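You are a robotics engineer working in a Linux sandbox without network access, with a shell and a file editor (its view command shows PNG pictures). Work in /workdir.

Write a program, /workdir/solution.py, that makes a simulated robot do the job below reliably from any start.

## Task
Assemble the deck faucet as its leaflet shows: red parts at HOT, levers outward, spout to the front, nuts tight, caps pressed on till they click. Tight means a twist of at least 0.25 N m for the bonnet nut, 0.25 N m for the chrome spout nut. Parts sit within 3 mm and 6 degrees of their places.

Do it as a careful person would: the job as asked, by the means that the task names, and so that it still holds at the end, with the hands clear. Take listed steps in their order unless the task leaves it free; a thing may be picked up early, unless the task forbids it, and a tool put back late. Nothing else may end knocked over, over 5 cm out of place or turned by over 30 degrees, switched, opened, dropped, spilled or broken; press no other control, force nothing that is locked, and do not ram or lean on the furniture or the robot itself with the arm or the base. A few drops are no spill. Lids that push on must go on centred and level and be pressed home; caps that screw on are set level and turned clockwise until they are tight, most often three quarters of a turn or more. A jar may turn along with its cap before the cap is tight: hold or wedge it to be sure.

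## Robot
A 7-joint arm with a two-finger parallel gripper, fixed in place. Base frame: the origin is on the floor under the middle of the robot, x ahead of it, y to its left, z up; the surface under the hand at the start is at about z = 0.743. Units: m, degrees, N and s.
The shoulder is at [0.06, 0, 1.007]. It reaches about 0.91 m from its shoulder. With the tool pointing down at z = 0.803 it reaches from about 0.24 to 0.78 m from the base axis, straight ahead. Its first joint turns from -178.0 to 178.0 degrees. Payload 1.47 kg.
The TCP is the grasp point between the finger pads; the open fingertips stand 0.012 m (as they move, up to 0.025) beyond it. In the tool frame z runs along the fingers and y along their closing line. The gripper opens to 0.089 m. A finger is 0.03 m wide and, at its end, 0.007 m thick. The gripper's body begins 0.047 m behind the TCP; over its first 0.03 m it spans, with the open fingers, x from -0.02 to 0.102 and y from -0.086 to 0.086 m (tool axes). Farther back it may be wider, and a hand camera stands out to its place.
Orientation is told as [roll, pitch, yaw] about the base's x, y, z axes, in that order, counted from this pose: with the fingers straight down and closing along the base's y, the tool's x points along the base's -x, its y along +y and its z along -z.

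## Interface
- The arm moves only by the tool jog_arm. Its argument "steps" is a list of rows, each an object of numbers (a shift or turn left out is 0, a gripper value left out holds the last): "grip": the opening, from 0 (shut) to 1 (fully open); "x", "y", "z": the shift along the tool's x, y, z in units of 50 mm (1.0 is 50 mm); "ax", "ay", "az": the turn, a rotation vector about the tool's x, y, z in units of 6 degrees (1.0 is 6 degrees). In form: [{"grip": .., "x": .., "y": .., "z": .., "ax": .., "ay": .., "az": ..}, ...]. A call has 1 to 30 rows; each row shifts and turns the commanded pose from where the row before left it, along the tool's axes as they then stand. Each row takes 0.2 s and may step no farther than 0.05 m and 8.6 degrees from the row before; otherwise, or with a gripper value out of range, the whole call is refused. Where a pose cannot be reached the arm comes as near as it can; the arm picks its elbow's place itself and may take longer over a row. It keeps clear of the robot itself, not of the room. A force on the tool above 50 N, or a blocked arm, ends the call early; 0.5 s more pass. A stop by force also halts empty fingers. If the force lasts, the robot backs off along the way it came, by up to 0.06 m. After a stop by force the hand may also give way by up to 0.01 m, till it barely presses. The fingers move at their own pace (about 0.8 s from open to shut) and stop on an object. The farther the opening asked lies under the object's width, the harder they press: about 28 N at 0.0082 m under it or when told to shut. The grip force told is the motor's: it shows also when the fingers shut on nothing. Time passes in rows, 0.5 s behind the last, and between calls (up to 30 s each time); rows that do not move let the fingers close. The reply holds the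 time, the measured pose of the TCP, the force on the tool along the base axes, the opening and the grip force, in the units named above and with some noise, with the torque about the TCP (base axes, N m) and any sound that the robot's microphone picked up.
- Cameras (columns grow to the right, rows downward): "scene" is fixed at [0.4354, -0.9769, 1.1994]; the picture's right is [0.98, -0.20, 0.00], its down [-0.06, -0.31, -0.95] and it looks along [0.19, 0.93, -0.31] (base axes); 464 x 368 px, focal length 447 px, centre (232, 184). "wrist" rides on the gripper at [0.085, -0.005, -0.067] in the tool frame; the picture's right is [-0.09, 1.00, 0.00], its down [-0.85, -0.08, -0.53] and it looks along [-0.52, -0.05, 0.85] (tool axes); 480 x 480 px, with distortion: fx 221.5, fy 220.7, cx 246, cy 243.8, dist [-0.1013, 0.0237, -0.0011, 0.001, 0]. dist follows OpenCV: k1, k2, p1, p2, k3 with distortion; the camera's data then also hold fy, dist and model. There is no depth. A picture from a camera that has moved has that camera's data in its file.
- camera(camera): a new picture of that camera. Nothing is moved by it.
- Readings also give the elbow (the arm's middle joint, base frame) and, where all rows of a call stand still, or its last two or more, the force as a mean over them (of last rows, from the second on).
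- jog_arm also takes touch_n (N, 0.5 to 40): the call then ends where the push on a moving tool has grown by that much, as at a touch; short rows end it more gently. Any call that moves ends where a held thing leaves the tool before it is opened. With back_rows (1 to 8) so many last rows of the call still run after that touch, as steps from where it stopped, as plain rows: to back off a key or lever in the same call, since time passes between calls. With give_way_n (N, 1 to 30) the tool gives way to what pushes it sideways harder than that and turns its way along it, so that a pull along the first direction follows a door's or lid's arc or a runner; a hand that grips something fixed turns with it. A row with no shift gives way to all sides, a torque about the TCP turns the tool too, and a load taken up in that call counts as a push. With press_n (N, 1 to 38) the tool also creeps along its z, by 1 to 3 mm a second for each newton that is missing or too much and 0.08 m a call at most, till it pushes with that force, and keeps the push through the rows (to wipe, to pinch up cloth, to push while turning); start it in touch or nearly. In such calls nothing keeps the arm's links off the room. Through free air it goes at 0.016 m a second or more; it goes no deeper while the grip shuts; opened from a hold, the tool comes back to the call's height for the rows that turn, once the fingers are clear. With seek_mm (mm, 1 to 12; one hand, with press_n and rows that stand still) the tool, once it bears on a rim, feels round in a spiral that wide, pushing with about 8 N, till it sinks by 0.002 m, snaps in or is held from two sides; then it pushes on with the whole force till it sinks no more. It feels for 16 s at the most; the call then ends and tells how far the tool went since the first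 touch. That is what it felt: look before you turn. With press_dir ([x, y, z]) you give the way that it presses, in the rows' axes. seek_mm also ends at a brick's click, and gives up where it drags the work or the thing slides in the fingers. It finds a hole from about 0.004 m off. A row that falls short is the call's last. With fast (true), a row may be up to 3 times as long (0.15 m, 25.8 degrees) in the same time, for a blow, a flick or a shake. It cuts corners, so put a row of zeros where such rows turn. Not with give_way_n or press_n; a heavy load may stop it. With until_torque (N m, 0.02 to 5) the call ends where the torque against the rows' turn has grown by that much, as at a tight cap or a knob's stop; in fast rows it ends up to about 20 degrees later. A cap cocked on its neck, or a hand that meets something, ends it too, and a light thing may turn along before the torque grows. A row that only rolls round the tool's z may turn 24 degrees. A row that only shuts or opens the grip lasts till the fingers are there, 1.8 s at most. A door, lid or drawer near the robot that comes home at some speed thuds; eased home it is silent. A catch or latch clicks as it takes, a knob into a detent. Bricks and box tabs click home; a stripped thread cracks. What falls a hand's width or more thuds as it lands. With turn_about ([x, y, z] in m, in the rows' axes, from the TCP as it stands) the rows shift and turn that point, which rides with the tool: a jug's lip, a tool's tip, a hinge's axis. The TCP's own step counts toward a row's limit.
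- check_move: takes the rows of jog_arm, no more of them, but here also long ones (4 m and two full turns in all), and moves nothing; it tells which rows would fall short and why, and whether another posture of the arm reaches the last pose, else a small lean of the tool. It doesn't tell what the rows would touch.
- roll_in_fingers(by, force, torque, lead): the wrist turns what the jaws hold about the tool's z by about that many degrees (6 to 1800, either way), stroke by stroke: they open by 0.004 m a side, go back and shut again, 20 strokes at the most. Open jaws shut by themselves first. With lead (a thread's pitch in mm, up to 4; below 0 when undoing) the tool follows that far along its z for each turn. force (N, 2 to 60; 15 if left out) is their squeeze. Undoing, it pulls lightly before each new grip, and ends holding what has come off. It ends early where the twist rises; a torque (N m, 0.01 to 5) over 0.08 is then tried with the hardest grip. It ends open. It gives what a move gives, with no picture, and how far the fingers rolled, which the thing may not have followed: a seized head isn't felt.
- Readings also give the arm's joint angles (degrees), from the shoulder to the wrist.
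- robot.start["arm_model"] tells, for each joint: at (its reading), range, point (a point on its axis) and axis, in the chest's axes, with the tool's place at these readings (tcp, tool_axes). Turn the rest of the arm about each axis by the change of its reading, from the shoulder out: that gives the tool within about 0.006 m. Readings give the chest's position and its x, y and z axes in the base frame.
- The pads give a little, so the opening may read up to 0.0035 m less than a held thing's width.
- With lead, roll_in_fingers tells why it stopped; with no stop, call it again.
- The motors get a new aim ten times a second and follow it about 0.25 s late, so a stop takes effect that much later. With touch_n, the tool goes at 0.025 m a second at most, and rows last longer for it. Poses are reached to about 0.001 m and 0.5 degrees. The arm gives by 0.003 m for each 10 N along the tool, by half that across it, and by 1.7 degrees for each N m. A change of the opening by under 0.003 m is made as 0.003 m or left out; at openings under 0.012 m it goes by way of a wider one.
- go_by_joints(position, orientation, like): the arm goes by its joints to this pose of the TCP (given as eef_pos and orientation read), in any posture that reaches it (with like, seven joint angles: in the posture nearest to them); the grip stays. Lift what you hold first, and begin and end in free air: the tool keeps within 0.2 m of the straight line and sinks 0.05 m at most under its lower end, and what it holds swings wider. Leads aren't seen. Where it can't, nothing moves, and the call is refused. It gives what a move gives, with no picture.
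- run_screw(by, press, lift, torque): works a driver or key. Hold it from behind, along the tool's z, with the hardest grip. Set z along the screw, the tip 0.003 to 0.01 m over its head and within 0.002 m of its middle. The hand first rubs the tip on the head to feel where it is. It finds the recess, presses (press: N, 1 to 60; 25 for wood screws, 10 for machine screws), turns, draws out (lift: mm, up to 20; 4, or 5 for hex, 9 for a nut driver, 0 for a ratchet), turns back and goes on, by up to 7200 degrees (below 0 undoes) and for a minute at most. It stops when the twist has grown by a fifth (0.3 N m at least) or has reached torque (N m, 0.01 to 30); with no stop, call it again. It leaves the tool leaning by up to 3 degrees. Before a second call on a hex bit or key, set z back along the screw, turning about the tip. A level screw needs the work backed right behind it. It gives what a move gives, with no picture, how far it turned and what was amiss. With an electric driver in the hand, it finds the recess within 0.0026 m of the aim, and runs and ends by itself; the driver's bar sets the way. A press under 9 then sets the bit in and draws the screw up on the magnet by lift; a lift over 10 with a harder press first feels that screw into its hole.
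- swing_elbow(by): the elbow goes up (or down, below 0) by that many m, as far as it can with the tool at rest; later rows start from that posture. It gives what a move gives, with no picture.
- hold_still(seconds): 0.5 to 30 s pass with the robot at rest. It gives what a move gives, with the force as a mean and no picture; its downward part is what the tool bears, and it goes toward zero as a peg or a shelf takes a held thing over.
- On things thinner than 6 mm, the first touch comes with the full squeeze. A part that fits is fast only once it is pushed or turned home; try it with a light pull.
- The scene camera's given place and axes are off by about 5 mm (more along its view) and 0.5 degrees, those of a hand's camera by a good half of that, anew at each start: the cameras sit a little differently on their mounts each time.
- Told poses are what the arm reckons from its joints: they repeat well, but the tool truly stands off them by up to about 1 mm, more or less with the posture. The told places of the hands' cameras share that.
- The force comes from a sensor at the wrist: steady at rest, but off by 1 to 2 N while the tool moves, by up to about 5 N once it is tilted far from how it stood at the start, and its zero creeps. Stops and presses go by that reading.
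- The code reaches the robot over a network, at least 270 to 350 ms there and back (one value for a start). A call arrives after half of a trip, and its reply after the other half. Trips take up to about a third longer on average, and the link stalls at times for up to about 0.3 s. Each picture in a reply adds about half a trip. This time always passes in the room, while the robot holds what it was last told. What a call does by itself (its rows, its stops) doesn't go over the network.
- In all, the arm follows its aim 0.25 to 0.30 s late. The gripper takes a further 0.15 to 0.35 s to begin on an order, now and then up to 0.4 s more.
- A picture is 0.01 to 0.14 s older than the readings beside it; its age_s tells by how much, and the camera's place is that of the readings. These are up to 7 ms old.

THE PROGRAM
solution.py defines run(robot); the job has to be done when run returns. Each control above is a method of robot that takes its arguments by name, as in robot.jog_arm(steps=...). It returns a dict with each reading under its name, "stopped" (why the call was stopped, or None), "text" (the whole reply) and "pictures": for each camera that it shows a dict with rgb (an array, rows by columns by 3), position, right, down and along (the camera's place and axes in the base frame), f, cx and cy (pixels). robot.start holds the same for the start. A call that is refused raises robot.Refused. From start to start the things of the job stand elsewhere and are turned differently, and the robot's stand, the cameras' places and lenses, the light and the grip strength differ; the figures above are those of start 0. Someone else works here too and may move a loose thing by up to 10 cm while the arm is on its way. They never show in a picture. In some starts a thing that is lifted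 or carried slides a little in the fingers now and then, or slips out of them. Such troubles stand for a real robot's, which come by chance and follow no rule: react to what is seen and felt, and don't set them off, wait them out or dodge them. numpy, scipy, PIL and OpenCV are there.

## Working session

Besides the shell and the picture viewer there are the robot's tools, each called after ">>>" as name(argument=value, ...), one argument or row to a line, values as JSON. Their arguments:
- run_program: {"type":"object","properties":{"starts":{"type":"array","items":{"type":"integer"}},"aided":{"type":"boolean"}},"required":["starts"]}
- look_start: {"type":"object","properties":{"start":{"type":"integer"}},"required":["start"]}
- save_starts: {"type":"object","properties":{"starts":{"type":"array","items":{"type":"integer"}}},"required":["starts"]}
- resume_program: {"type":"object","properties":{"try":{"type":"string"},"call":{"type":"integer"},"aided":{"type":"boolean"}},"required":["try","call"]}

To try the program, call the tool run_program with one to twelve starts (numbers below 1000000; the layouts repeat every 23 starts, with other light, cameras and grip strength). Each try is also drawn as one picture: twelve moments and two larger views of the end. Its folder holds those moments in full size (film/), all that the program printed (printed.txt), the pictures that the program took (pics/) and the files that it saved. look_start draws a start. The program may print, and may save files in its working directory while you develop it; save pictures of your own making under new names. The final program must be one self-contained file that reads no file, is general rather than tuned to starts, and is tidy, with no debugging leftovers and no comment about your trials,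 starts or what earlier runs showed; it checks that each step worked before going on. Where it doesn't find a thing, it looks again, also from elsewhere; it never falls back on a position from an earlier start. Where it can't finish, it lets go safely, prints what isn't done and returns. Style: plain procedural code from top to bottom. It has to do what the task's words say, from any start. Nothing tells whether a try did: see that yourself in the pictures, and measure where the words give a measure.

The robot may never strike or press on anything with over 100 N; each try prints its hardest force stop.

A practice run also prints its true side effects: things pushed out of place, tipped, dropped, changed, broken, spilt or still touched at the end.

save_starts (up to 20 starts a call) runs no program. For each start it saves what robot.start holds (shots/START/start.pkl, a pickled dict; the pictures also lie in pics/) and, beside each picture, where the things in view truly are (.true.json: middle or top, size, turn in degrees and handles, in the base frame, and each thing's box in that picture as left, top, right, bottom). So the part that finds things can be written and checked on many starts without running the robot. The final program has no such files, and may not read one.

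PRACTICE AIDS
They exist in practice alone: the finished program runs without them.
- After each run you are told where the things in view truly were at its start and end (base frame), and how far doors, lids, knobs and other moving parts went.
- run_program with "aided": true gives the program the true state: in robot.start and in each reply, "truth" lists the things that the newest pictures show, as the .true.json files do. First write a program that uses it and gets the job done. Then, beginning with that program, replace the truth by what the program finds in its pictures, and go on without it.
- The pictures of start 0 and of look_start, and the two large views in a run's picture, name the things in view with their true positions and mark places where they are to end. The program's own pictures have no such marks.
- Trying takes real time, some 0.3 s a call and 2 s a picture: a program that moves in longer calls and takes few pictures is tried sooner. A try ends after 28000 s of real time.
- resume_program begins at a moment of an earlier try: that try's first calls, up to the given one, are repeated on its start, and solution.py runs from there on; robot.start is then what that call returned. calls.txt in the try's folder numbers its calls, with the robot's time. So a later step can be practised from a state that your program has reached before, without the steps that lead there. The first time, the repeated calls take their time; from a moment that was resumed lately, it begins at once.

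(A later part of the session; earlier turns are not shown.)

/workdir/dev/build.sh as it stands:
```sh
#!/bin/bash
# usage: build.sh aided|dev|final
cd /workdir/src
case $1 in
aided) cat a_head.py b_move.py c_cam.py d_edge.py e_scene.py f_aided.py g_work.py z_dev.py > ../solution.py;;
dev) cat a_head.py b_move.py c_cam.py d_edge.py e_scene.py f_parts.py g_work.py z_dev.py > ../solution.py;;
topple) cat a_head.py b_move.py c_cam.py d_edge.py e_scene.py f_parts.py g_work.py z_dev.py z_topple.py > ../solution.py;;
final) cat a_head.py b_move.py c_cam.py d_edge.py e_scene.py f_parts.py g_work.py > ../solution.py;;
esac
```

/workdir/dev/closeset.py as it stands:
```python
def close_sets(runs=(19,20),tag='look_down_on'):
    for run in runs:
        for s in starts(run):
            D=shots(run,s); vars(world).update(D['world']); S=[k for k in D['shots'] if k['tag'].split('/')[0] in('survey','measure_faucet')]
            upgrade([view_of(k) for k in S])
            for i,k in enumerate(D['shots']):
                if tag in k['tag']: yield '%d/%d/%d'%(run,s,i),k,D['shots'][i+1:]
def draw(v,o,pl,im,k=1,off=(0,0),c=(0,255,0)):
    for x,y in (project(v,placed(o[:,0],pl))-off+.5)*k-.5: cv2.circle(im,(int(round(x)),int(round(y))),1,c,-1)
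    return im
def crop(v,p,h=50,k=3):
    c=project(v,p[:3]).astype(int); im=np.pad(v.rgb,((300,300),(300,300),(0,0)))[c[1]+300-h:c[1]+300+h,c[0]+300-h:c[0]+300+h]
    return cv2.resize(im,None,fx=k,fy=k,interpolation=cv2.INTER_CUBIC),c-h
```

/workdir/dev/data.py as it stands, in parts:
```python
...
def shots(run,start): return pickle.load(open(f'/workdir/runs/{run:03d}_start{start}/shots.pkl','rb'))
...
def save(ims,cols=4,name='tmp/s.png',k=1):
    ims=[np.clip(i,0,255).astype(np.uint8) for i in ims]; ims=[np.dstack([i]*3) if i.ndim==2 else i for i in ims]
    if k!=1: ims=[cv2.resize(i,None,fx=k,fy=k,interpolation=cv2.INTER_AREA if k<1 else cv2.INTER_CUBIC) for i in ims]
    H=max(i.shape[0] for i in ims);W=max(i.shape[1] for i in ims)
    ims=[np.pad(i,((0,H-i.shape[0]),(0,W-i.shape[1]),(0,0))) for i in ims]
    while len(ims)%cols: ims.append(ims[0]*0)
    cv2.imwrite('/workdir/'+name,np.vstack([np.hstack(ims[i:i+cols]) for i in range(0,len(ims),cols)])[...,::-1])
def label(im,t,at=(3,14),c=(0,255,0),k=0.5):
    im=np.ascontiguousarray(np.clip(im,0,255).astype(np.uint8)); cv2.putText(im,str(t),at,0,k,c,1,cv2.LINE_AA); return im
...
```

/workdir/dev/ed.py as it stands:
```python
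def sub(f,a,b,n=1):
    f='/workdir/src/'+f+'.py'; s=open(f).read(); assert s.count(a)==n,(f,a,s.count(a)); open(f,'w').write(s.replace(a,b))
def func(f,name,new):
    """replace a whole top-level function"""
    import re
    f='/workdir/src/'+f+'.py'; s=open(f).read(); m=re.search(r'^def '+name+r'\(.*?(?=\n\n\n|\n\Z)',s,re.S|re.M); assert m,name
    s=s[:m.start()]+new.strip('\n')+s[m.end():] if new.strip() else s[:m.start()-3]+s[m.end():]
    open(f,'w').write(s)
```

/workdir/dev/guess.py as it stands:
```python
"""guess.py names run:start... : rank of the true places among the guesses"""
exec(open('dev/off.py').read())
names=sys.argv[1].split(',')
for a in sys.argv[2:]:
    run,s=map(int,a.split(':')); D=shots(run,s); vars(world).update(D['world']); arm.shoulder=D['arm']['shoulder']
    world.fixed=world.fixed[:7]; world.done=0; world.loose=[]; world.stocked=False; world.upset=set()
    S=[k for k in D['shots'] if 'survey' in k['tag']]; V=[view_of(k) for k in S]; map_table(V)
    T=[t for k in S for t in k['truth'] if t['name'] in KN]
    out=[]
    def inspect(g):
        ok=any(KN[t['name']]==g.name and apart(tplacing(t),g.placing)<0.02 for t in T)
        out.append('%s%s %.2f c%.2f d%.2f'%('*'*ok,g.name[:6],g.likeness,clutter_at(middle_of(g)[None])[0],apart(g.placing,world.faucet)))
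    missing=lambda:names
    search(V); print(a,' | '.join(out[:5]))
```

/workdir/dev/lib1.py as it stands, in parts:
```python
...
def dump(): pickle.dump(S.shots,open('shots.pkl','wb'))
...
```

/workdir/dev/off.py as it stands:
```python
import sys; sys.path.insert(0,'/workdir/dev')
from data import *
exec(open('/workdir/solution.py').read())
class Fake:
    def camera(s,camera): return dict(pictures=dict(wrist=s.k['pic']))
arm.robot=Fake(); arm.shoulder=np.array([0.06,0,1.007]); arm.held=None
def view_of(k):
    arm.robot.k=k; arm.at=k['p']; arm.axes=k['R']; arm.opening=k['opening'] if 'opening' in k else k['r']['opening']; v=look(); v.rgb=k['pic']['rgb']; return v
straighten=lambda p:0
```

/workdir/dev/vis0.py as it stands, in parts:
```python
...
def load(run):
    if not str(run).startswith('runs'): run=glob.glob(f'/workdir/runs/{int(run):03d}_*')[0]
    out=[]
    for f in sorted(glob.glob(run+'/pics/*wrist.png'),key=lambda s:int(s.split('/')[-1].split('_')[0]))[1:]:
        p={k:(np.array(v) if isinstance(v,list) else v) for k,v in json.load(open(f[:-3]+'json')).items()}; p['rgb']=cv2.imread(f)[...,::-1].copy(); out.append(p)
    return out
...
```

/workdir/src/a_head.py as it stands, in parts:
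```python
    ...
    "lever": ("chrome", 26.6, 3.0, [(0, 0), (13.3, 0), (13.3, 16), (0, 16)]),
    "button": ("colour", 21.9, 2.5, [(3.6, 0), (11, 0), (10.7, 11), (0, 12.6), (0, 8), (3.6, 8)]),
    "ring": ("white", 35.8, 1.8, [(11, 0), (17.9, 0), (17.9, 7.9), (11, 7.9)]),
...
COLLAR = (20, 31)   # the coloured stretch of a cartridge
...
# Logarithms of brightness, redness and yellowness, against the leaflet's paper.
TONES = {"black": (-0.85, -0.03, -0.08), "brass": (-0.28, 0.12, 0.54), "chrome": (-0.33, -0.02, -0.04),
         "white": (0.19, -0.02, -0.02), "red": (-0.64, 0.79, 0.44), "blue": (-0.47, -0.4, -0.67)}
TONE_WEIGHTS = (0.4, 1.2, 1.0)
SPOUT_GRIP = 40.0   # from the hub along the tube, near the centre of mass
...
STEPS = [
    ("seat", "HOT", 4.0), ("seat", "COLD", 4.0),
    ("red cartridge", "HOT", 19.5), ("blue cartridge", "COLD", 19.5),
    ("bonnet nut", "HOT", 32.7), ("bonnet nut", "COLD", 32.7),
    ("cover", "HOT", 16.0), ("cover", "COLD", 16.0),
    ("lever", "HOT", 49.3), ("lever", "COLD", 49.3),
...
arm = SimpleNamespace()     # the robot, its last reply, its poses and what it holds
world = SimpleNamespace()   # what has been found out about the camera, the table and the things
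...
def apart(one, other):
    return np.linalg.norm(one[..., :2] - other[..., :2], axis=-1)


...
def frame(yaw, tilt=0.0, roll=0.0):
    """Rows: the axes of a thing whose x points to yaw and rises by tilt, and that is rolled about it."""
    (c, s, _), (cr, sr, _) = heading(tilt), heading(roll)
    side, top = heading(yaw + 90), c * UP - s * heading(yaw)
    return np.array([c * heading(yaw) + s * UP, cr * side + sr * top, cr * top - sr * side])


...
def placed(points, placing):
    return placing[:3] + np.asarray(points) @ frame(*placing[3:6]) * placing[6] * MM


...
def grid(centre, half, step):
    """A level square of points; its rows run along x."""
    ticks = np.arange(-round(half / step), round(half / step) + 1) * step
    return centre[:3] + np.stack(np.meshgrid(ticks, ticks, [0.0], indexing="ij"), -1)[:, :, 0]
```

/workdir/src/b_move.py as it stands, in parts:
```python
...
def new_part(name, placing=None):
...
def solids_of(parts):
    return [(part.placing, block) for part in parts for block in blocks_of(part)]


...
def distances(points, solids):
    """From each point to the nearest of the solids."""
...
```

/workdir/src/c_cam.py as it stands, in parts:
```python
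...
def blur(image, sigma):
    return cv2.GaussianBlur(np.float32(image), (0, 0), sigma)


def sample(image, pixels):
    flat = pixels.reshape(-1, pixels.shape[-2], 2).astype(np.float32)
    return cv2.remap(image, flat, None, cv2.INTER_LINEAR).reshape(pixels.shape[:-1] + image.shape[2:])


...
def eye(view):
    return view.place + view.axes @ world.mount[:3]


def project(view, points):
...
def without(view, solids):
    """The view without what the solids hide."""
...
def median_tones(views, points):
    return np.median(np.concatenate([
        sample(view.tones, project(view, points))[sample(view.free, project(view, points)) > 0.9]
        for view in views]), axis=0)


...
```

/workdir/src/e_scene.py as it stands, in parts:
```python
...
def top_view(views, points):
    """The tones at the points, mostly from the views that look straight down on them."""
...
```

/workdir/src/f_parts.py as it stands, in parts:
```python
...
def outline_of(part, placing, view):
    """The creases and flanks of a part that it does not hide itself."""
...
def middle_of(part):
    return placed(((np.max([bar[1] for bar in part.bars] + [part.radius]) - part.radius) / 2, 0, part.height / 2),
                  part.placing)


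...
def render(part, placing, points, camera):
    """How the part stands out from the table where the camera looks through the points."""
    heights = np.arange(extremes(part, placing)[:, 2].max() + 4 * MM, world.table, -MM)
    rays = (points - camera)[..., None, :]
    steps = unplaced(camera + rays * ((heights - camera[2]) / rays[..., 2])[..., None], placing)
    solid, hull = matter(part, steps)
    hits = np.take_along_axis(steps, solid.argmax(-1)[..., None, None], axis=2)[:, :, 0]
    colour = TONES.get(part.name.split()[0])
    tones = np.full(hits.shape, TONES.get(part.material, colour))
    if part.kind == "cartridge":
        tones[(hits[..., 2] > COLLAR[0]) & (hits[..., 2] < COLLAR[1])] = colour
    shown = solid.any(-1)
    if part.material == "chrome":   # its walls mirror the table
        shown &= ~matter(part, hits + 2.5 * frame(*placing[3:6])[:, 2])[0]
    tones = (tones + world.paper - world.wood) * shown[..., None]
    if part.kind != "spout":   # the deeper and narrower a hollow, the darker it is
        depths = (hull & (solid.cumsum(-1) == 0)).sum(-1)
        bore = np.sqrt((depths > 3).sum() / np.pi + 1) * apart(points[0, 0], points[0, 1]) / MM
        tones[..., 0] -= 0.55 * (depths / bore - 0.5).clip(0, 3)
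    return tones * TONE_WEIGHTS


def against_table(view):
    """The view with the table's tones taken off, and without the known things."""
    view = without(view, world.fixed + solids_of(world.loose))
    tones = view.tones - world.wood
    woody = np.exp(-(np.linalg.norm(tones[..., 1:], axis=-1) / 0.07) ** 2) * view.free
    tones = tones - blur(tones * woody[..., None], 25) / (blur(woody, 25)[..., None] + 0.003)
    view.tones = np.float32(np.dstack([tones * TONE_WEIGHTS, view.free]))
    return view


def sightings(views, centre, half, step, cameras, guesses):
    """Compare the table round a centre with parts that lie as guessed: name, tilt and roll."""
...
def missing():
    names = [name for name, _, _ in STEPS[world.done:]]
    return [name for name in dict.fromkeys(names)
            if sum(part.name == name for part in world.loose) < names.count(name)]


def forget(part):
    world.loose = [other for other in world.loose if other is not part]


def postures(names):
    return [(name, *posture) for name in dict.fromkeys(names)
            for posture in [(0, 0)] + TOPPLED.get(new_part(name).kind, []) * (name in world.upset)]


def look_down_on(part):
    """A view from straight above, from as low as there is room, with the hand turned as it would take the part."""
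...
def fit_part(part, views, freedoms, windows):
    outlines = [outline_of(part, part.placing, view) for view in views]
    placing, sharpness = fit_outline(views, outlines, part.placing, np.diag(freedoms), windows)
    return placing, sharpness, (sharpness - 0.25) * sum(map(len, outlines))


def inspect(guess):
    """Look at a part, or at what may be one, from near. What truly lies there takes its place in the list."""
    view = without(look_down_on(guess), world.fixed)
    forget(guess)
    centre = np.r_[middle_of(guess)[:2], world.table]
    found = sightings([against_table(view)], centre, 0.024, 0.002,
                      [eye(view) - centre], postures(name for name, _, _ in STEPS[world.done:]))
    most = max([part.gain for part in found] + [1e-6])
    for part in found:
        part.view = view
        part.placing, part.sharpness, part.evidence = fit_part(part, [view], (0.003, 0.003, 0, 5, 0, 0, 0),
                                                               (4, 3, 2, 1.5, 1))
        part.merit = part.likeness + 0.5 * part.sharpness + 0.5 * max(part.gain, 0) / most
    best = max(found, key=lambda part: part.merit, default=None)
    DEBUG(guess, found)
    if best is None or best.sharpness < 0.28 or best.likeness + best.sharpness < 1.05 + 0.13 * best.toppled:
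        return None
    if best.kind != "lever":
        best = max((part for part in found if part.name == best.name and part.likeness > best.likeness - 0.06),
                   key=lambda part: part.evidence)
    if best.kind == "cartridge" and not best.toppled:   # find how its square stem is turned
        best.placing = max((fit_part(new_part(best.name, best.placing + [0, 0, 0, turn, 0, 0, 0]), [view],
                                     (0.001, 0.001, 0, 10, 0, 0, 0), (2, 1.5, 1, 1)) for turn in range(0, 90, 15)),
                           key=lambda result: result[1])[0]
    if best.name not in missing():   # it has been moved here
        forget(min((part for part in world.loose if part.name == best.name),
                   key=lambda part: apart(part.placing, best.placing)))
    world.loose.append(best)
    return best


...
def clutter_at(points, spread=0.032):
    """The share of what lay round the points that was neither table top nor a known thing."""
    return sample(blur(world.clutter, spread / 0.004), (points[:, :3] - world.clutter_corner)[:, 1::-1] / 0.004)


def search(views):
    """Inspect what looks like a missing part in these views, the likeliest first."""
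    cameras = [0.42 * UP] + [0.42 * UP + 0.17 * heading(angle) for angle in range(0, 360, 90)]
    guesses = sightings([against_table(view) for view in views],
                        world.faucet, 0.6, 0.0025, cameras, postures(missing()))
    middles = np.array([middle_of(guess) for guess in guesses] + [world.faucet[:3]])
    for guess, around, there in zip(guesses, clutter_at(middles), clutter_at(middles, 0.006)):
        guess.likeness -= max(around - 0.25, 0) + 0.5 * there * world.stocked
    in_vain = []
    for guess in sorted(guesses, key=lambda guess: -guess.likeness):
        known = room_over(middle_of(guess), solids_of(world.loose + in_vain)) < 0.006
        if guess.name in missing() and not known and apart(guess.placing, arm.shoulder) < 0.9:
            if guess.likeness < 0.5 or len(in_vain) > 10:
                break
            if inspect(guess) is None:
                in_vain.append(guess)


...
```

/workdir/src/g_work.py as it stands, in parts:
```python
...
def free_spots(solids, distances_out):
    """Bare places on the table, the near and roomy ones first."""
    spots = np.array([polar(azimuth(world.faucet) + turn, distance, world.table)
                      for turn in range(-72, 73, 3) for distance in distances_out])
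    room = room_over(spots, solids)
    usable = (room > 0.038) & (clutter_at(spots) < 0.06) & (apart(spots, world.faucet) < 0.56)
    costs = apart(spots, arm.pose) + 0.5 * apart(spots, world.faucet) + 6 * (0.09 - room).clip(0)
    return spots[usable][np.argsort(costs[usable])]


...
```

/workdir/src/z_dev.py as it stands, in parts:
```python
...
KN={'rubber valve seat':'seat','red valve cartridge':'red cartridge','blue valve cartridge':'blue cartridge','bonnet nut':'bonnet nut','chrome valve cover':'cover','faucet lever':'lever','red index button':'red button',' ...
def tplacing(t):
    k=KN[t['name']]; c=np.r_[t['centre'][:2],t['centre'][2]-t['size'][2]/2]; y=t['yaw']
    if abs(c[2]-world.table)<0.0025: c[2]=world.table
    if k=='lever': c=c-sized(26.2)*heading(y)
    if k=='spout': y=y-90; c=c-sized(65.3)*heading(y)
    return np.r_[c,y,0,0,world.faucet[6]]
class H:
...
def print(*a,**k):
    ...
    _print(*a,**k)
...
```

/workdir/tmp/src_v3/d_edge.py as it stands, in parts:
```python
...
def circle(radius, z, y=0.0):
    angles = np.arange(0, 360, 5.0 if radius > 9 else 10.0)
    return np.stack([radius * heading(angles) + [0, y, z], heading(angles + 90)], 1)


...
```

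```bash
cd /workdir && cat > dev/sp.py <<'E'
exec(open('dev/off.py').read())
ims=[]
for a in sys.argv[1:]:
    run,s=map(int,a.split(':')); D=shots(run,s); vars(world).update(D['world']); F=world.faucet
    S=[k for k in D['shots'] if 'survey' in k['tag']]; V=[view_of(k) for k in S]
    sp=tplacing([t for k in S for t in k['truth'] if t['name']=='swing spout'][0])
    deck=median_tones(V,placed([(x,y,0) for x in(-37,37) for y in range(-140,141,10)],np.r_[F[:6],1]))
    cr=median_tones([without(v,world.fixed[:7]) for v in V],placed([(x,y,-8) for x in range(30,110,5) for y in (-18,18)],sp))
    print(a,'deck',(deck-world.wood).round(2),'cradle',(cr-world.wood).round(2),'chrome',(TONES['chrome']+world.paper-world.wood).round(2))
    for v in V: v.tones=np.float32(v.rgb)
    g=grid(np.zeros(3),0.13,0.001)@frame(F[3])+np.r_[(F[:3]+[-0.1,0,0]@frame(F[3]))[:2],world.table+0.035]
    ims.append(label(top_view(V,g)[40:],a))
save(ims,5)
E
python dev/sp.py 29:48 28:25 28:27 28:30 28:31 28:32 28:33 28:34 29:35 29:36 29:37 29:38 29:39 29:40 29:41
```

```text
29:48 deck [-0.18  0.06 -0.16] cradle [-0.19  0.14 -0.06] chrome [-0.19 -0.08 -0.35]
28:25 deck [ 0.07  0.02 -0.05] cradle [-0.13  0.05 -0.03] chrome [-0.21 -0.09 -0.3 ]
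28:27 deck [ 0.05 -0.01 -0.01] cradle [-0.24 -0.04  0.05] chrome [-0.26 -0.17 -0.28]
28:30 deck [-0.14 -0.01 -0.01] cradle [-0.08  0.01 -0.02] chrome [-0.13 -0.14 -0.23]
28:31 deck [ 0.07 -0.05  0.  ] cradle [-0.17 -0.05  0.03] chrome [-0.2  -0.17 -0.35]
28:32 deck [-0.04 -0.03 -0.01] cradle [-0.1   0.02 -0.02] chrome [ 0.01 -0.12 -0.3 ]
28:33 deck [-0.14  0.09 -0.03] cradle [-0.13  0.06  0.07] chrome [-0.25 -0.09 -0.28]
28:34 deck [-0.03  0.03  0.09] cradle [-0.06  0.03 -0.04] chrome [-0.12 -0.12 -0.24]
29:35 deck [-0.01  0.06  0.  ] cradle [-0.07  0.07 -0.04] chrome [-0.04 -0.09 -0.34]
29:36 deck [-0.18  0.01  0.1 ] cradle [-0.21  0.06  0.05] chrome [-0.2  -0.1  -0.26]
29:37 deck [-0.08  0.1   0.08] cradle [-0.34 -0.01  0.12] chrome [-0.27 -0.11 -0.26]
29:38 deck [-0.04  0.1  -0.03] cradle [-0.22  0.01  0.01] chrome [-0.16 -0.09 -0.26]
29:39 deck [-0.12  0.02  0.06] cradle [-0.1  -0.01  0.03] chrome [-0.05 -0.15 -0.26]
29:40 deck [-0.13  0.02  0.03] cradle [-0.13  0.04 -0.02] chrome [-0.17 -0.12 -0.21]
29:41 deck [ 0.17  0.02 -0.04] cradle [ 0.07 -0.01 -0.06] chrome [-0.06 -0.14 -0.27]
```

View /workdir/tmp/s.png

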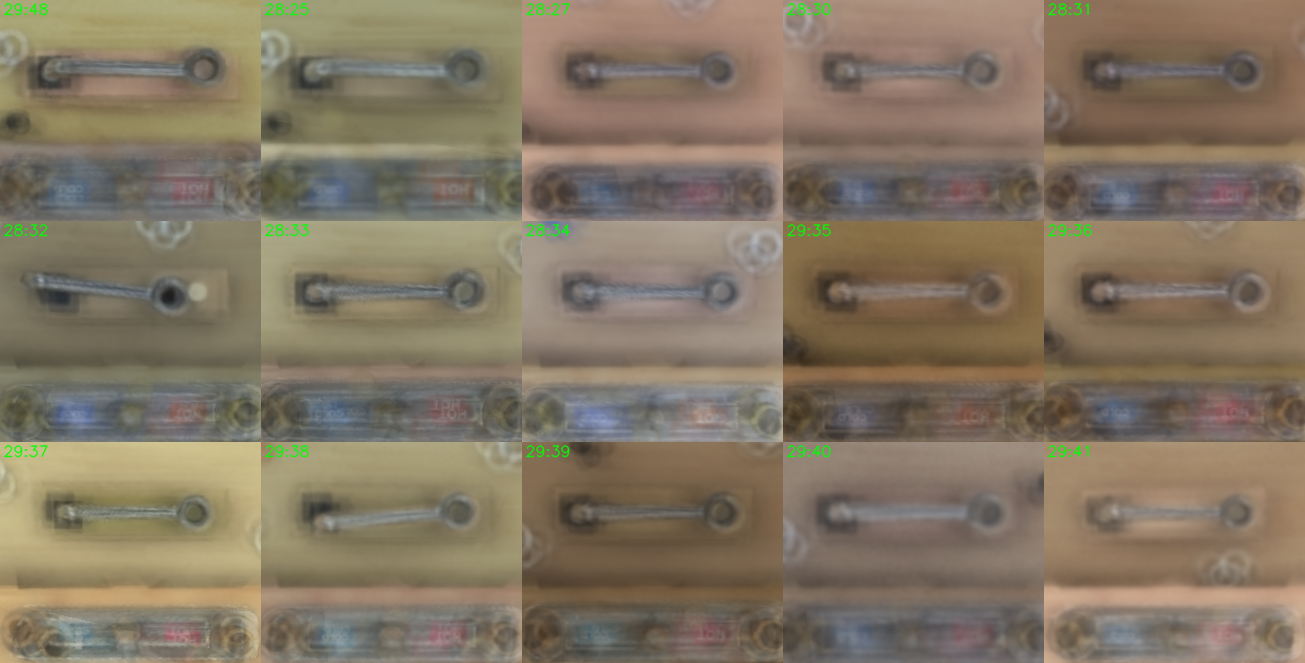

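```bash
cd /workdir && cp -r src tmp/src_v4 && cat > tmp/e.py <<'E'
exec(open('dev/ed.py').read())
func('f_parts','clutter_at','''def clutter_at(points, spread):
    """The share of what lay round the points that was neither table top nor a known thing."""
    return sample(blur(world.clutter, spread / 0.004), (points[:, :3] - world.clutter_corner)[:, 1::-1] / 0.004)


def doubt(part):
    """A true part has the table all round it, and does not lie where there has long been something else."""
    points = grid(middle_of(part), 0.14, 0.007).reshape(-1, 3)
    gaps, clutter = distances(points, solids_of([part])), clutter_at(points, 0.004)
    return max(clutter[np.abs(gaps - 0.04) < 0.012].mean() - 0.1, 0) + 0.5 * clutter[gaps < 0.002].mean() * world.stocked
''')
sub('f_parts','''    middles = np.array([middle_of(guess) for guess in guesses] + [world.faucet[:3]])
    for guess, around, there in zip(guesses, clutter_at(middles), clutter_at(middles, 0.006)):
        guess.likeness -= max(around - 0.25, 0) + 0.5 * there * world.stocked
''','''    guesses = [guess for guess in guesses if 0.25 < apart(guess.placing, arm.shoulder) < 0.9]
    for guess in guesses:
        guess.likeness -= doubt(guess) + 0.5 * max(apart(guess.placing, world.faucet) - 0.45, 0)
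''')
sub('f_parts',' and not known and apart(guess.placing, arm.shoulder) < 0.9:',' and not known:')
sub('g_work','clutter_at(spots)','clutter_at(spots, 0.032)')
E
cat dev/ed.py; python tmp/e.py && dev/build.sh dev && sed -i 's/clutter_at(middle_of(g)\[None\])\[0\]/doubt(g)/' dev/guess.py && time python dev/guess.py spout 29:48 28:25 28:27 28:30 28:31 28:32 28:33 28:34 29:35 29:36 29:37 29:38 29:39 29:40 29:41
```

```text
def sub(f,a,b,n=1):
    f='/workdir/src/'+f+'.py'; s=open(f).read(); assert s.count(a)==n,(f,a,s.count(a)); open(f,'w').write(s.replace(a,b))
def func(f,name,new):
    """replace a whole top-level function"""
    import re
    f='/workdir/src/'+f+'.py'; s=open(f).read(); m=re.search(r'^def '+name+r'\(.*?(?=\n\n\n|\n\Z)',s,re.S|re.M); assert m,name
    s=s[:m.start()]+new.strip('\n')+s[m.end():] if new.strip() else s[:m.start()-3]+s[m.end():]
    open(f,'w').write(s)
29:48 *spout 0.75 c0.00 d0.14 | spout 0.74 c0.00 d0.30
28:25 *spout 0.83 c0.00 d0.14 | spout 0.74 c0.00 d0.30
28:27 *spout 0.81 c0.00 d0.14
28:30 *spout 0.83 c0.00 d0.14
28:31 *spout 0.86 c0.00 d0.14 | spout 0.63 c0.00 d0.22 | spout 0.54 c0.06 d0.51
28:32 *spout 0.75 c0.00 d0.12
28:33 *spout 0.79 c0.00 d0.14
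28:34 *spout 0.80 c0.00 d0.14
29:35 *spout 0.86 c0.00 d0.14
29:36 *spout 0.76 c0.00 d0.14 | spout 0.55 c0.15 d0.36
29:37 *spout 0.72 c0.00 d0.14
29:38 *spout 0.79 c0.00 d0.14
29:39 *spout 0.83 c0.00 d0.14
29:40 *spout 0.78 c0.00 d0.14 | spout 0.65 c0.00 d0.42
29:41 *spout 0.87 c0.00 d0.14 | spout 0.64 c0.00 d0.39
real	1m9.932s
user	1m10.105s
sys	0m1.014s
```

```bash
cd /workdir && cat > dev/gstat.py <<'E'
import re,glob,collections,sys,numpy as np
R=collections.defaultdict(list)
for p in sorted(glob.glob('runs/%s_start*/log.txt'%sys.argv[1])):
    for l in open(p):
        m=re.match(r'  guess (.*?) ([\d.]+) \[(.*?)\] -> (.*?) r(-?\d+) m(\S+) l(\S+) q(\S+)',l)
        if m: R[m[4],m[5]].append((round(float(m[7])+float(m[8]),2),float(m[7]),float(m[8]),p.split('/')[1].replace('_start',':')))
for k,v in sorted(R.items()):
    v=sorted(x for x in v if x[0]>0.98 and x[2]>0.27); print(k,len(v),' '.join('%.2f(%.2f,%.2f %s)'%x for x in v[:5]))
E
python dev/gstat.py '02[1-9]'
```

```text
('blue button', '0') 46 1.50(0.94,0.56 026:21) 1.58(0.99,0.59 029:41) 1.60(0.98,0.62 025:19) 1.63(0.98,0.65 021:22) 1.64(0.99,0.65 022:22)
('blue button', '180') 1 1.80(0.97,0.83 027:16)
('blue cartridge', '0') 63 1.26(0.68,0.58 028:32) 1.26(0.71,0.55 021:1) 1.26(0.74,0.52 022:1) 1.27(0.82,0.45 028:31) 1.28(0.69,0.59 029:37)
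('blue cartridge', '106') 3 1.28(0.76,0.52 025:19) 1.29(0.76,0.53 025:19) 1.35(0.84,0.51 027:16)
('bonnet nut', '0') 130 1.31(0.87,0.44 029:39) 1.32(0.79,0.53 029:35) 1.32(0.88,0.44 029:39) 1.33(0.79,0.54 029:35) 1.38(0.92,0.46 021:22)
('bonnet nut', '180') 4 1.24(0.77,0.47 025:19) 1.27(0.76,0.51 025:19) 1.41(0.86,0.55 022:5) 1.43(0.87,0.56 022:5)
('bonnet nut', '90') 1 1.00(0.59,0.41 028:31)
('cap', '0') 66 1.55(0.91,0.64 029:35) 1.56(0.92,0.64 028:34) 1.56(0.93,0.63 028:34) 1.57(0.93,0.64 023:5) 1.58(0.93,0.65 023:5)
('cap', '180') 2 1.68(0.92,0.76 026:21) 1.71(0.92,0.79 026:21)
('cap', '90') 2 1.11(0.82,0.29 025:19) 1.20(0.80,0.40 026:21)
('cover', '0') 127 1.43(0.79,0.64 029:40) 1.43(0.82,0.61 029:40) 1.45(0.82,0.63 029:40) 1.46(0.81,0.65 022:22) 1.47(0.81,0.66 021:22)
('cover', '180') 3 1.40(0.84,0.56 027:16) 1.45(0.85,0.60 026:21) 1.51(0.89,0.62 026:21)
('cover', '90') 1 1.16(0.74,0.42 027:16)
('lever', '-90') 6 1.05(0.73,0.32 027:16) 1.08(0.80,0.28 027:16) 1.23(0.80,0.43 027:16) 1.33(0.90,0.43 025:19) 1.34(0.90,0.44 025:19)
('lever', '0') 128 1.33(0.84,0.49 022:22) 1.34(0.80,0.54 021:3) 1.34(0.80,0.54 021:3) 1.34(0.84,0.50 021:22) 1.34(0.84,0.50 022:22)
('lever', '90') 0 
('red button', '0') 49 1.63(0.98,0.65 022:3) 1.65(0.92,0.73 023:5) 1.66(0.98,0.68 022:3) 1.67(0.92,0.75 022:5) 1.67(0.96,0.71 029:41)
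('red button', '90') 2 1.04(0.73,0.31 026:21) 1.39(0.89,0.50 026:21)
('red cartridge', '0') 68 1.25(0.86,0.39 028:30) 1.28(0.88,0.40 023:22) 1.30(0.89,0.41 023:22) 1.32(0.89,0.43 021:22) 1.32(0.91,0.41 022:22)
('red cartridge', '106') 3 1.21(0.76,0.45 026:21) 1.32(0.78,0.54 025:19) 1.35(0.79,0.56 025:19)
('ring', '0') 109 1.52(0.83,0.69 029:38) 1.58(0.85,0.73 029:38) 1.61(0.86,0.75 023:6) 1.62(0.86,0.76 023:6) 1.64(0.89,0.75 023:6)
('seat', '0') 123 1.02(0.52,0.50 021:1) 1.24(0.60,0.64 029:41) 1.53(0.85,0.68 023:5) 1.54(0.85,0.69 022:5) 1.54(0.85,0.69 023:5)
('seat', '90') 6 1.31(0.80,0.51 026:21) 1.63(0.93,0.70 025:19) 1.65(0.93,0.72 025:19) 1.67(0.94,0.73 026:21) 1.68(0.94,0.74 027:16)
('spout', '0') 47 1.01(0.70,0.31 027:16) 1.02(0.71,0.31 027:16) 1.04(0.71,0.33 027:16) 1.04(0.71,0.33 027:16) 1.12(0.72,0.40 029:48)
('spout nut', '0') 60 1.42(0.73,0.69 028:32) 1.43(0.91,0.52 029:39) 1.46(0.92,0.54 029:36) 1.47(0.89,0.58 022:3) 1.47(0.89,0.58 023:3)
```

```bash
cd /workdir && cat > tmp/v.py <<'E'
exec(open('dev/off.py').read()); exec(open('dev/closeset.py').read())
ims=[]
for run,s,n in ((29,41,70),):
    D=shots(run,s); vars(world).update(D['world']); k=[k for k in D['shots'] if k['n']<=n][-1]; v=view_of(k); p=new_part(*k['part'])
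    w=without(v,world.fixed); print(eye(v)-p.placing[:3], frame(world.faucet[3])@(p.placing[:3]-world.faucet[:3]))
    im,off=crop(v,middle_of(p),40,5); ims.append(im)
    w.rgb=v.rgb*(0.5+0.5*w.free[...,None]); im,off=crop(w,middle_of(p),40,5); ims.append(draw(v,outline_of(p,p.placing,v),p.placing,im,5,off))
    for k in D['shots']:
        if 'survey' in k['tag'] or 'measure' in k['tag']:
            v=view_of(k); px=project(v,middle_of(p))
            if (px>20).all() and (px<[460,330]).all(): ims.append(label(crop(v,middle_of(p),40,5)[0],k['n']))
save(ims[:8],4)
E
python tmp/v.py
```

```text
[0.0015 0.0011 0.2047] [ 0.0355 -0.1711 -0.0594]
```

View /workdir/tmp/s.png

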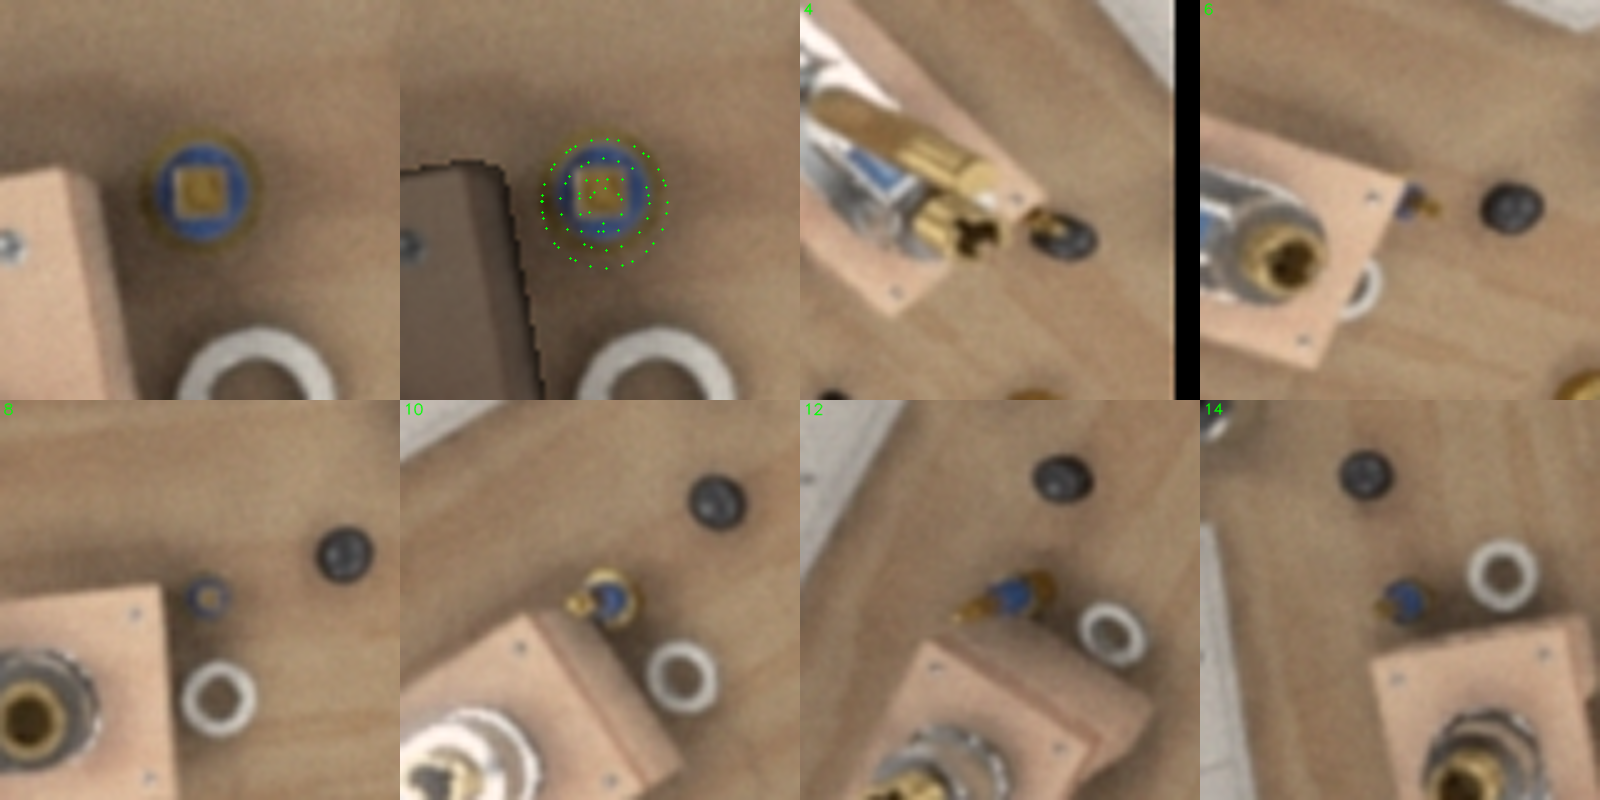

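```bash
cd /workdir && cat > dev/mkclose.py <<'E'
"""collect the close views of all vision runs in one file"""
exec(open('dev/off.py').read())
out=[]
for p in sorted(glob.glob('runs/0[23][0-9]_start*')):
    run,s=int(p[5:8]),int(p.split('start')[1])
    if run<21: continue
    try: D=shots(run,s)
    except Exception: continue
    if 'paper' not in D['world']: continue
    W={k:v for k,v in D['world'].items() if k not in('loose','end')}; W['fixed']=W['fixed'][:7]; seen=set(); K=[]
    for k in D['shots']:
        if 'look_down_on' not in k['tag']: continue
        key=tuple((k['part'][1][:2]*50).round())
        if key in seen: continue
        seen.add(key); K.append(k)
    out.append((run,s,W,D['arm'],K))
pickle.dump(out,open('tmp/close.pkl','wb')); print([(o[0],o[1],len(o[4])) for o in out])
E
python dev/mkclose.py; cat > tmp/v.py <<'E'
exec(open('dev/off.py').read())
import collections; R=collections.defaultdict(list)
for run,s,W,A,K in pickle.load(open('tmp/close.pkl','rb')):
    vars(world).update(W)
    for k in K:
        for t in k['truth']:
            n=KN.get(t['name'],'')
            if ('cartridge' in n or 'button' in n or n=='bonnet nut') and t['tilt']<5 and apart(tplacing(t),k['part'][1])<0.01:
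                v=view_of(k); p=new_part(n,tplacing(t)); p.placing=fit_part(p,[v],(0.003,0.003,0,5,0,0,0),(2,1.5,1))[0]
                for nm,r,z in {'ca':(('stem',1.5,53),('collar',7,31),('flange',11.5,20)),'bu':(('top',5,12),),'nu':(('top',14,15),)}[n.split()[1][:2]]:
                    x=median_tones([v],placed(circle(r,z)[:,0],p.placing))-world.paper; R[n,nm].append(x)
                    if s==41: print(n,nm,x.round(2))
    if s==41: print('wood',(world.wood-world.paper).round(2))
for k,v in sorted(R.items()): print(k,len(v),np.mean(v,0).round(2),np.std(v,0).round(2))
E
python tmp/v.py
```

```text
[(21, 0, 24), (21, 1, 19), (21, 22, 18), (21, 3, 20), (22, 1, 28), (22, 22, 19), (22, 3, 24), (22, 5, 23), (23, 22, 26), (23, 3, 24), (23, 5, 27), (23, 6, 24), (25, 19, 27), (26, 21, 26), (27, 16, 67), (28, 25, 19), (28, 27, 25), (28, 30, 23), (28, 31, 21), (28, 32, 27), (28, 33, 25), (28, 34, 25), (29, 35, 27), (29, 36, 24), (29, 37, 26), (29, 38, 28), (29, 39, 24), (29, 40, 18), (29, 41, 26), (29, 48, 21)]
blue button top [-0.6  -0.36 -0.68]
red button top [-0.64  0.83  0.58]
red cartridge stem [-0.48  0.17  0.64]
red cartridge collar [-0.69  0.59  0.49]
red cartridge flange [-0.4   0.15  0.53]
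bonnet nut top [-0.49  0.14  0.57]
bonnet nut top [-0.29  0.14  0.55]
blue cartridge stem [-0.7   0.18  0.64]
blue cartridge collar [-0.79 -0.13 -0.35]
blue cartridge flange [-0.8   0.11  0.35]
wood [-0.27  0.12  0.23]
('blue button', 'top') 34 [-0.43 -0.4  -0.68] [0.11 0.1  0.06]
('blue cartridge', 'collar') 35 [-0.64 -0.25 -0.48] [0.13 0.07 0.08]
('blue cartridge', 'flange') 35 [-0.53  0.12  0.44] [0.18 0.02 0.07]
('blue cartridge', 'stem') 35 [-0.52  0.17  0.56] [0.16 0.03 0.06]
('bonnet nut', 'top') 80 [-0.45  0.12  0.56] [0.12 0.03 0.07]
('red button', 'top') 34 [-0.56  0.78  0.46] [0.11 0.07 0.12]
('red cartridge', 'collar') 36 [-0.69  0.58  0.42] [0.14 0.12 0.11]
('red cartridge', 'flange') 36 [-0.5   0.15  0.49] [0.2  0.03 0.06]
('red cartridge', 'stem') 36 [-0.47  0.17  0.57] [0.16 0.03 0.07]
```

```bash
cd /workdir && cat > dev/reg.py <<'E'
"""reg.py kinds-regex [python to exec]: inspect on the stored close views ('none' = no true part there)"""
import os; os.environ['OMP_NUM_THREADS']=os.environ['OPENBLAS_NUM_THREADS']='1'
exec(open('dev/off.py').read())
import collections,re,multiprocessing as mp; cv2.setNumThreads(0)
def DEBUG(g,f): H.found=sorted(f,key=lambda p:-p.merit)
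if len(sys.argv)>2: exec(sys.argv[2])
SETS=pickle.load(open('tmp/close.pkl','rb'))
def one(i):
    global look_down_on
    run,s,W,A,K=SETS[i]; vars(world).update(W); world.done=0; world.stocked=False; world.upset=W.get('upset',set()); arm.shoulder=A['shoulder']; out=[]
    if 'clutter' not in W: world.clutter=np.zeros((9,9),np.float32); world.clutter_corner=np.zeros(3)
    if run in(25,26,27) and not os.environ.get('TOP'): return []
    for k in K:
        g=new_part(*k['part']); T=[t for t in k['truth'] if t['name'] in KN and apart(np.array(t['centre']),middle_of(g))<0.03]
        T=T and min(T,key=lambda t:apart(np.array(t['centre']),middle_of(g))); name=KN[T['name']] if T else 'none'
        if not re.search(sys.argv[1],name): continue
        world.loose=[]; v=view_of(k); look_down_on=lambda g:v; b=inspect(g)
        F=H.found; mine=[p for p in F if p.name==name]; other=[p for p in F if p.name!=name]
        out.append((name+'~'*bool(T and T['tilt']>20),'%d:%d:%d'%(run,s,k['n']),b and b.name,(mine[0].merit if mine else 0)-(other[0].merit if other else 0),(mine or other or [0])[0] and (mine or other)[0].likeness+(mine or other)[0].sharpness,mine and mine[0].likeness or 0,b and T and apart(b.placing,tplacing(T))*1000 or 0))
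    return out
R=collections.defaultdict(list)
for o in mp.Pool(2).map(one,range(len(SETS)),1):
    for x in o: R[x[0]].append(x)
for n,v in sorted(R.items()):
    a=np.array([x[3:] for x in v],float); bad=[x[1:3] for x in v if (x[2] or 'none')!=n.strip('~')]
    print(n,len(v),'margin',np.sort(a[:,0])[:3].round(2),'l+q',(np.sort(a[:,1])[:3] if n!='none' else np.sort(a[:,1])[-5:]).round(2),'l %.2f'%a[:,2].mean(),'err %.1f/%.1f'%(a[:,3].mean(),a[:,3].max()),bad)
E
time python dev/reg.py 'cartridge|bonnet'; time python dev/reg.py 'cartridge|bonnet' 'TONES["brass"]=(-0.48,0.14,0.52)'
```

```text
blue cartridge 35 margin [-0.27  0.23  0.24] l+q [1.07 1.26 1.26] l 0.78 err 0.9/1.9 [('29:41:70', 'seat')]
bonnet nut 78 margin [1.03 1.07 1.08] l+q [1.32 1.33 1.39] l 0.88 err 1.0/2.8 []
red cartridge 36 margin [0.35 0.42 0.47] l+q [1.28 1.3  1.33] l 0.89 err 1.0/2.4 []
blue cartridge 35 margin [-0.16  0.25  0.32] l+q [1.11 1.27 1.28] l 0.79 err 0.9/1.9 [('29:41:70', 'seat')]
bonnet nut 78 margin [0.97 1.02 1.04] l+q [1.26 1.27 1.34] l 0.85 err 1.0/2.8 []
red cartridge 36 margin [0.36 0.45 0.47] l+q [1.3  1.31 1.33] l 0.90 err 1.0/2.4 []
real	0m49.445s
user	1m33.911s
sys	0m1.834s

real	0m51.013s
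user	1m37.012s
sys	0m2.007s
```

```bash
cd /workdir && cat > tmp/e.py <<'E'
exec(open('dev/ed.py').read())
sub('f_parts','''(hits[..., 2] < COLLAR[1])] = colour''','''(hits[..., 2] < COLLAR[1])] = TONES[part.name]''')
sub('f_parts','''    colour = TONES.get(part.name.split()[0])
    tones = np.full(hits.shape, TONES.get(part.material, colour))''','''    tones = np.full(hits.shape, TONES[part.material or part.name])''')
sub('a_head','"button": ("colour",','"button": (None,')
sub('a_head','''TONES = {"black": (-0.85, -0.03, -0.08), "brass": (-0.28, 0.12, 0.54), "chrome": (-0.33, -0.02, -0.04),
         "white": (0.19, -0.02, -0.02), "red": (-0.64, 0.79, 0.44), "blue": (-0.47, -0.4, -0.67)}''',
'''TONES = {"black": (-0.85, -0.03, -0.08), "brass": (-0.38, 0.13, 0.53), "chrome": (-0.33, -0.02, -0.04),
         "white": (0.19, -0.02, -0.02), "red button": (-0.64, 0.79, 0.44), "blue button": (-0.47, -0.4, -0.67),
         "red cartridge": (-0.72, 0.7, 0.42), "blue cartridge": (-0.68, -0.33, -0.6)}''')
sub('f_parts','''blur(tones * woody[..., None], 25) / (blur(woody, 25)''','''blur(tones * woody[..., None], SHADE) / (blur(woody, SHADE)''')
sub('a_head','TONE_WEIGHTS = ','SHADE = 25\nTONE_WEIGHTS = ')
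E
python tmp/e.py; dev/build.sh dev; python dev/reg.py 'cartridge|bonnet|seat|spout|cover'; echo; python dev/reg.py 'cartridge|bonnet|seat|spout|cover' SHADE=10
```

```text
blue cartridge 35 margin [-0.17  0.23  0.25] l+q [1.09 1.24 1.24] l 0.77 err 0.9/1.9 [('29:41:70', 'seat')]
bonnet nut 78 margin [1.   1.03 1.04] l+q [1.29 1.31 1.37] l 0.87 err 1.0/2.8 []
cover 82 margin [0.39 0.4  0.45] l+q [1.42 1.45 1.46] l 0.86 err 0.9/2.4 []
red cartridge 36 margin [0.35 0.4  0.45] l+q [1.31 1.32 1.34] l 0.89 err 1.0/2.4 []
seat 74 margin [0.32 0.32 0.41] l+q [1.54 1.54 1.55] l 0.89 err 0.9/2.1 []
spout 29 margin [0.21 0.29 0.32] l+q [1.13 1.13 1.16] l 0.72 err 1.0/2.1 []
spout nut 39 margin [0.21 0.27 0.36] l+q [1.41 1.42 1.46] l 0.91 err 0.9/2.1 []

blue cartridge 35 margin [-0.01  0.28  0.32] l+q [1.11 1.24 1.25] l 0.78 err 0.9/1.9 [('29:41:70', 'seat')]
bonnet nut 78 margin [0.97 0.98 0.99] l+q [1.15 1.17 1.18] l 0.76 err 1.0/2.8 []
cover 82 margin [0.2  0.26 0.34] l+q [1.29 1.36 1.36] l 0.82 err 0.9/2.5 []
red cartridge 36 margin [0.43 0.46 0.49] l+q [1.33 1.35 1.38] l 0.91 err 1.0/2.4 []
seat 74 margin [0.46 0.48 0.49] l+q [1.57 1.58 1.59] l 0.92 err 0.9/2.1 []
spout 29 margin [0.02 0.35 0.35] l+q [1.1  1.11 1.16] l 0.72 err 1.0/2.1 []
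spout nut 39 margin [-0.18 -0.09 -0.04] l+q [1.32 1.36 1.38] l 0.87 err 0.9/2.1 [('22:1:505', 'ring'), ('28:33:443', 'ring'), ('29:36:445', 'ring'), ('29:39:52', 'ring')]
```

```bash
cd /workdir && cat > tmp/e.py <<'E'
exec(open('dev/ed.py').read())
sub('f_parts','SHADE','25',2)
sub('a_head','SHADE = 25\n','')
sub('a_head','"blue cartridge": (-0.68, -0.33, -0.6)','"blue cartridge": (-0.68, -0.38, -0.7)')
func('f_parts','inspect','''def inspect(guess):
    """Look at a part, or at what may be one, from near. What truly lies there takes its place in the list."""
    view = without(look_down_on(guess), world.fixed)
    forget(guess)
    centre = np.r_[middle_of(guess)[:2], world.table]
    found = sightings([against_table(view)], centre, 0.024, 0.002,
                      [eye(view) - centre], postures(name for name, _, _ in STEPS[world.done:]))
    found = [part for part in found if part.name in missing() or part.likeness > 0.7]
    most = max([part.gain for part in found] + [1e-6])
    for part in found:
        fit_sighting(part, view)
        part.merit = part.likeness + 0.5 * part.sharpness + 0.5 * max(part.gain, 0) / most
    best = max(found, key=lambda part: part.merit, default=None)
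    DEBUG(guess, found)
    if best is None or best.sharpness < max(0.28, 1.05 + 0.13 * best.toppled + doubt(best) - best.likeness):
        return None
    if best.kind != "lever":
        best = max((part for part in found if part.name == best.name and part.likeness > best.likeness - 0.06),
                   key=lambda part: part.evidence)
    if best.name not in missing():   # it has been moved here
        forget(min((part for part in world.loose if part.name == best.name),
                   key=lambda part: apart(part.placing, best.placing)))
    world.loose.append(best)
    return best
''')
sub('f_parts','''def inspect(guess):''','''def fit_sighting(part, view):
    fits = [fit_part(part, [view], (0.003, 0.003, 0, 5, 0, 0, 0), (4, 3, 2, 1.5, 1))]
    if part.kind == "cartridge" and not part.toppled:   # find how its square stem is turned
        fits = [fit_part(new_part(part.name, fits[0][0] + [0, 0, 0, turn, 0, 0, 0]), [view],
                         (0.001, 0.001, 0, 10, 0, 0, 0), (2, 1.5, 1, 1)) for turn in range(0, 90, 15)]
    part.placing, part.sharpness, part.evidence = max(fits, key=lambda result: result[1])
    part.view = view


def inspect(guess):''')
func('f_parts','doubt','''def doubt(part):
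    """A true part has the table all round it."""
    points = grid(middle_of(part), 0.14, 0.007).reshape(-1, 3)
    around = np.abs(distances(points, solids_of([part])) - 0.04) < 0.012
    return max(clutter_at(points[around], 0.004).mean() - 0.1, 0)
''')
sub('f_parts','''    for guess in guesses:
        guess.likeness -= doubt(guess) + 0.5 * max(apart(guess.placing, world.faucet) - 0.45, 0)
''','''    middles = np.array([middle_of(guess) for guess in guesses] + [world.faucet[:3]])
    for guess, there in zip(guesses, clutter_at(middles, 0.006) * world.stocked):
        guess.likeness -= doubt(guess) + 0.5 * there + 0.5 * max(apart(guess.placing, world.faucet) - 0.5, 0)
''')
E
python tmp/e.py; dev/build.sh dev; time TOP=1 python dev/reg.py '.'
```

```text
blue button 34 margin [0.61 0.63 0.66] l+q [1.57 1.63 1.63] l 0.98 err 0.9/1.5 []
blue button~ 1 margin [0.87] l+q [1.81] l 0.97 err 0.9/0.9 []
blue cartridge 35 margin [-0.19  0.27  0.33] l+q [1.11 1.28 1.29] l 0.80 err 0.9/1.9 [('29:41:70', 'seat')]
blue cartridge~ 1 margin [0.29] l+q [1.37] l 0.87 err 27.8/27.8 []
bonnet nut 80 margin [1.   1.02 1.03] l+q [1.29 1.31 1.37] l 0.87 err 0.9/2.8 []
cap 12 margin [0.55 0.56 0.58] l+q [1.65 1.67 1.68] l 0.95 err 0.8/1.6 []
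cover 83 margin [0.39 0.4  0.45] l+q [1.42 1.45 1.46] l 0.86 err 0.9/2.4 []
cover~ 1 margin [0.67] l+q [1.4] l 0.84 err 1.0/1.0 []
lever 81 margin [0.11 0.13 0.13] l+q [1.32 1.33 1.34] l 0.85 err 1.1/3.1 []
none 148 margin [-1.86 -1.84 -1.84] l+q [1.73 1.73 1.74 1.75 1.76] l 0.00 err 0.0/0.0 [('21:0:32', 'cap'), ('21:1:32', 'cap'), ('21:22:32', 'cap'), ('21:3:36', 'cap'), ('22:1:38', 'cap'), ('22:22:38', 'cap'), ('22:3:42', 'cap'), ('22:5:42', 'cap'), ('23:22:38', 'cap'), ('23:3:42', 'cap'), ('23:5:42', 'cap'), ('23:6:48', 'cap'), ('25:19:38', 'red button'), ('25:19:40', 'cap'), ('25:19:42', 'blue button'), ('25:19:44', 'cover'), ('25:19:46', 'lever'), ('25:19:48', 'ring'), ('25:19:50', 'seat'), ('25:19:52', 'ring'), ('25:19:54', 'cover'), ('25:19:56', 'spout nut'), ('25:19:58', 'lever'), ('25:19:60', 'blue cartridge'), ('25:19:62', 'cap'), ('25:19:101', 'cap'), ('25:19:103', 'red cartridge'), ('25:19:107', 'bonnet nut'), ('25:19:113', 'bonnet nut'), ('25:19:115', 'spout'), ('25:19:117', 'seat'), ('25:19:158', 'seat'), ('25:19:180', 'lever'), ('25:19:205', 'blue cartridge'), ('25:19:233', 'bonnet nut'), ('25:19:255', 'red cartridge'), ('26:21:40', 'cap'), ('26:21:42', 'seat'), ('26:21:48', 'lever'), ('26:21:50', 'ring'), ('26:21:52', 'red button'), ('26:21:54', 'lever'), ('26:21:56', 'ring'), ('26:21:58', 'blue button'), ('26:21:60', 'cover'), ('26:21:62', 'spout'), ('26:21:64', 'cap'), ('26:21:66', 'spout nut'), ('26:21:68', 'bonnet nut'), ('26:21:74', 'bonnet nut'), ('26:21:76', 'blue cartridge'), ('26:21:78', 'red cartridge'), ('26:21:96', 'blue cartridge'), ('27:16:44', 'cap'), ('27:16:102', 'bonnet nut'), ('28:25:38', 'cap'), ('28:27:45', 'cap'), ('28:27:485', 'cap'), ('28:30:38', 'cap'), ('28:31:42', 'cap'), ('28:32:47', 'cap'), ('28:32:112', 'cap'), ('28:32:502',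 'cap'), ('28:33:48', 'cap'), ('28:33:498', 'cap'), ('28:34:46', 'cap'), ('28:34:515', 'cap'), ('29:35:59', 'cap'), ('29:35:78', 'cap'), ('29:36:43', 'cap'), ('29:37:45', 'cap'), ('29:37:132', 'cap'), ('29:48:38', 'cap'), ('29:48:134', 'cap'), ('29:48:153', 'cap')]
red button 34 margin [0.49 0.55 0.59] l+q [1.65 1.66 1.67] l 0.96 err 0.9/2.1 []
red cartridge 36 margin [0.37 0.42 0.49] l+q [1.33 1.36 1.37] l 0.89 err 1.0/2.4 []
ring 62 margin [0.24 0.31 0.32] l+q [1.52 1.62 1.63] l 0.90 err 0.9/1.9 []
seat 74 margin [0.32 0.32 0.41] l+q [1.54 1.54 1.55] l 0.89 err 0.9/2.1 []
seat~ 2 margin [0.37 0.41] l+q [1.66 1.69] l 0.93 err 8.2/8.8 []
spout 31 margin [0.2  0.21 0.22] l+q [1.13 1.13 1.16] l 0.72 err 1.0/2.1 []
spout nut 40 margin [0.21 0.27 0.36] l+q [1.41 1.42 1.46] l 0.91 err 0.9/2.1 []
real	5m57.885s
user	11m25.396s
sys	0m10.986s
```

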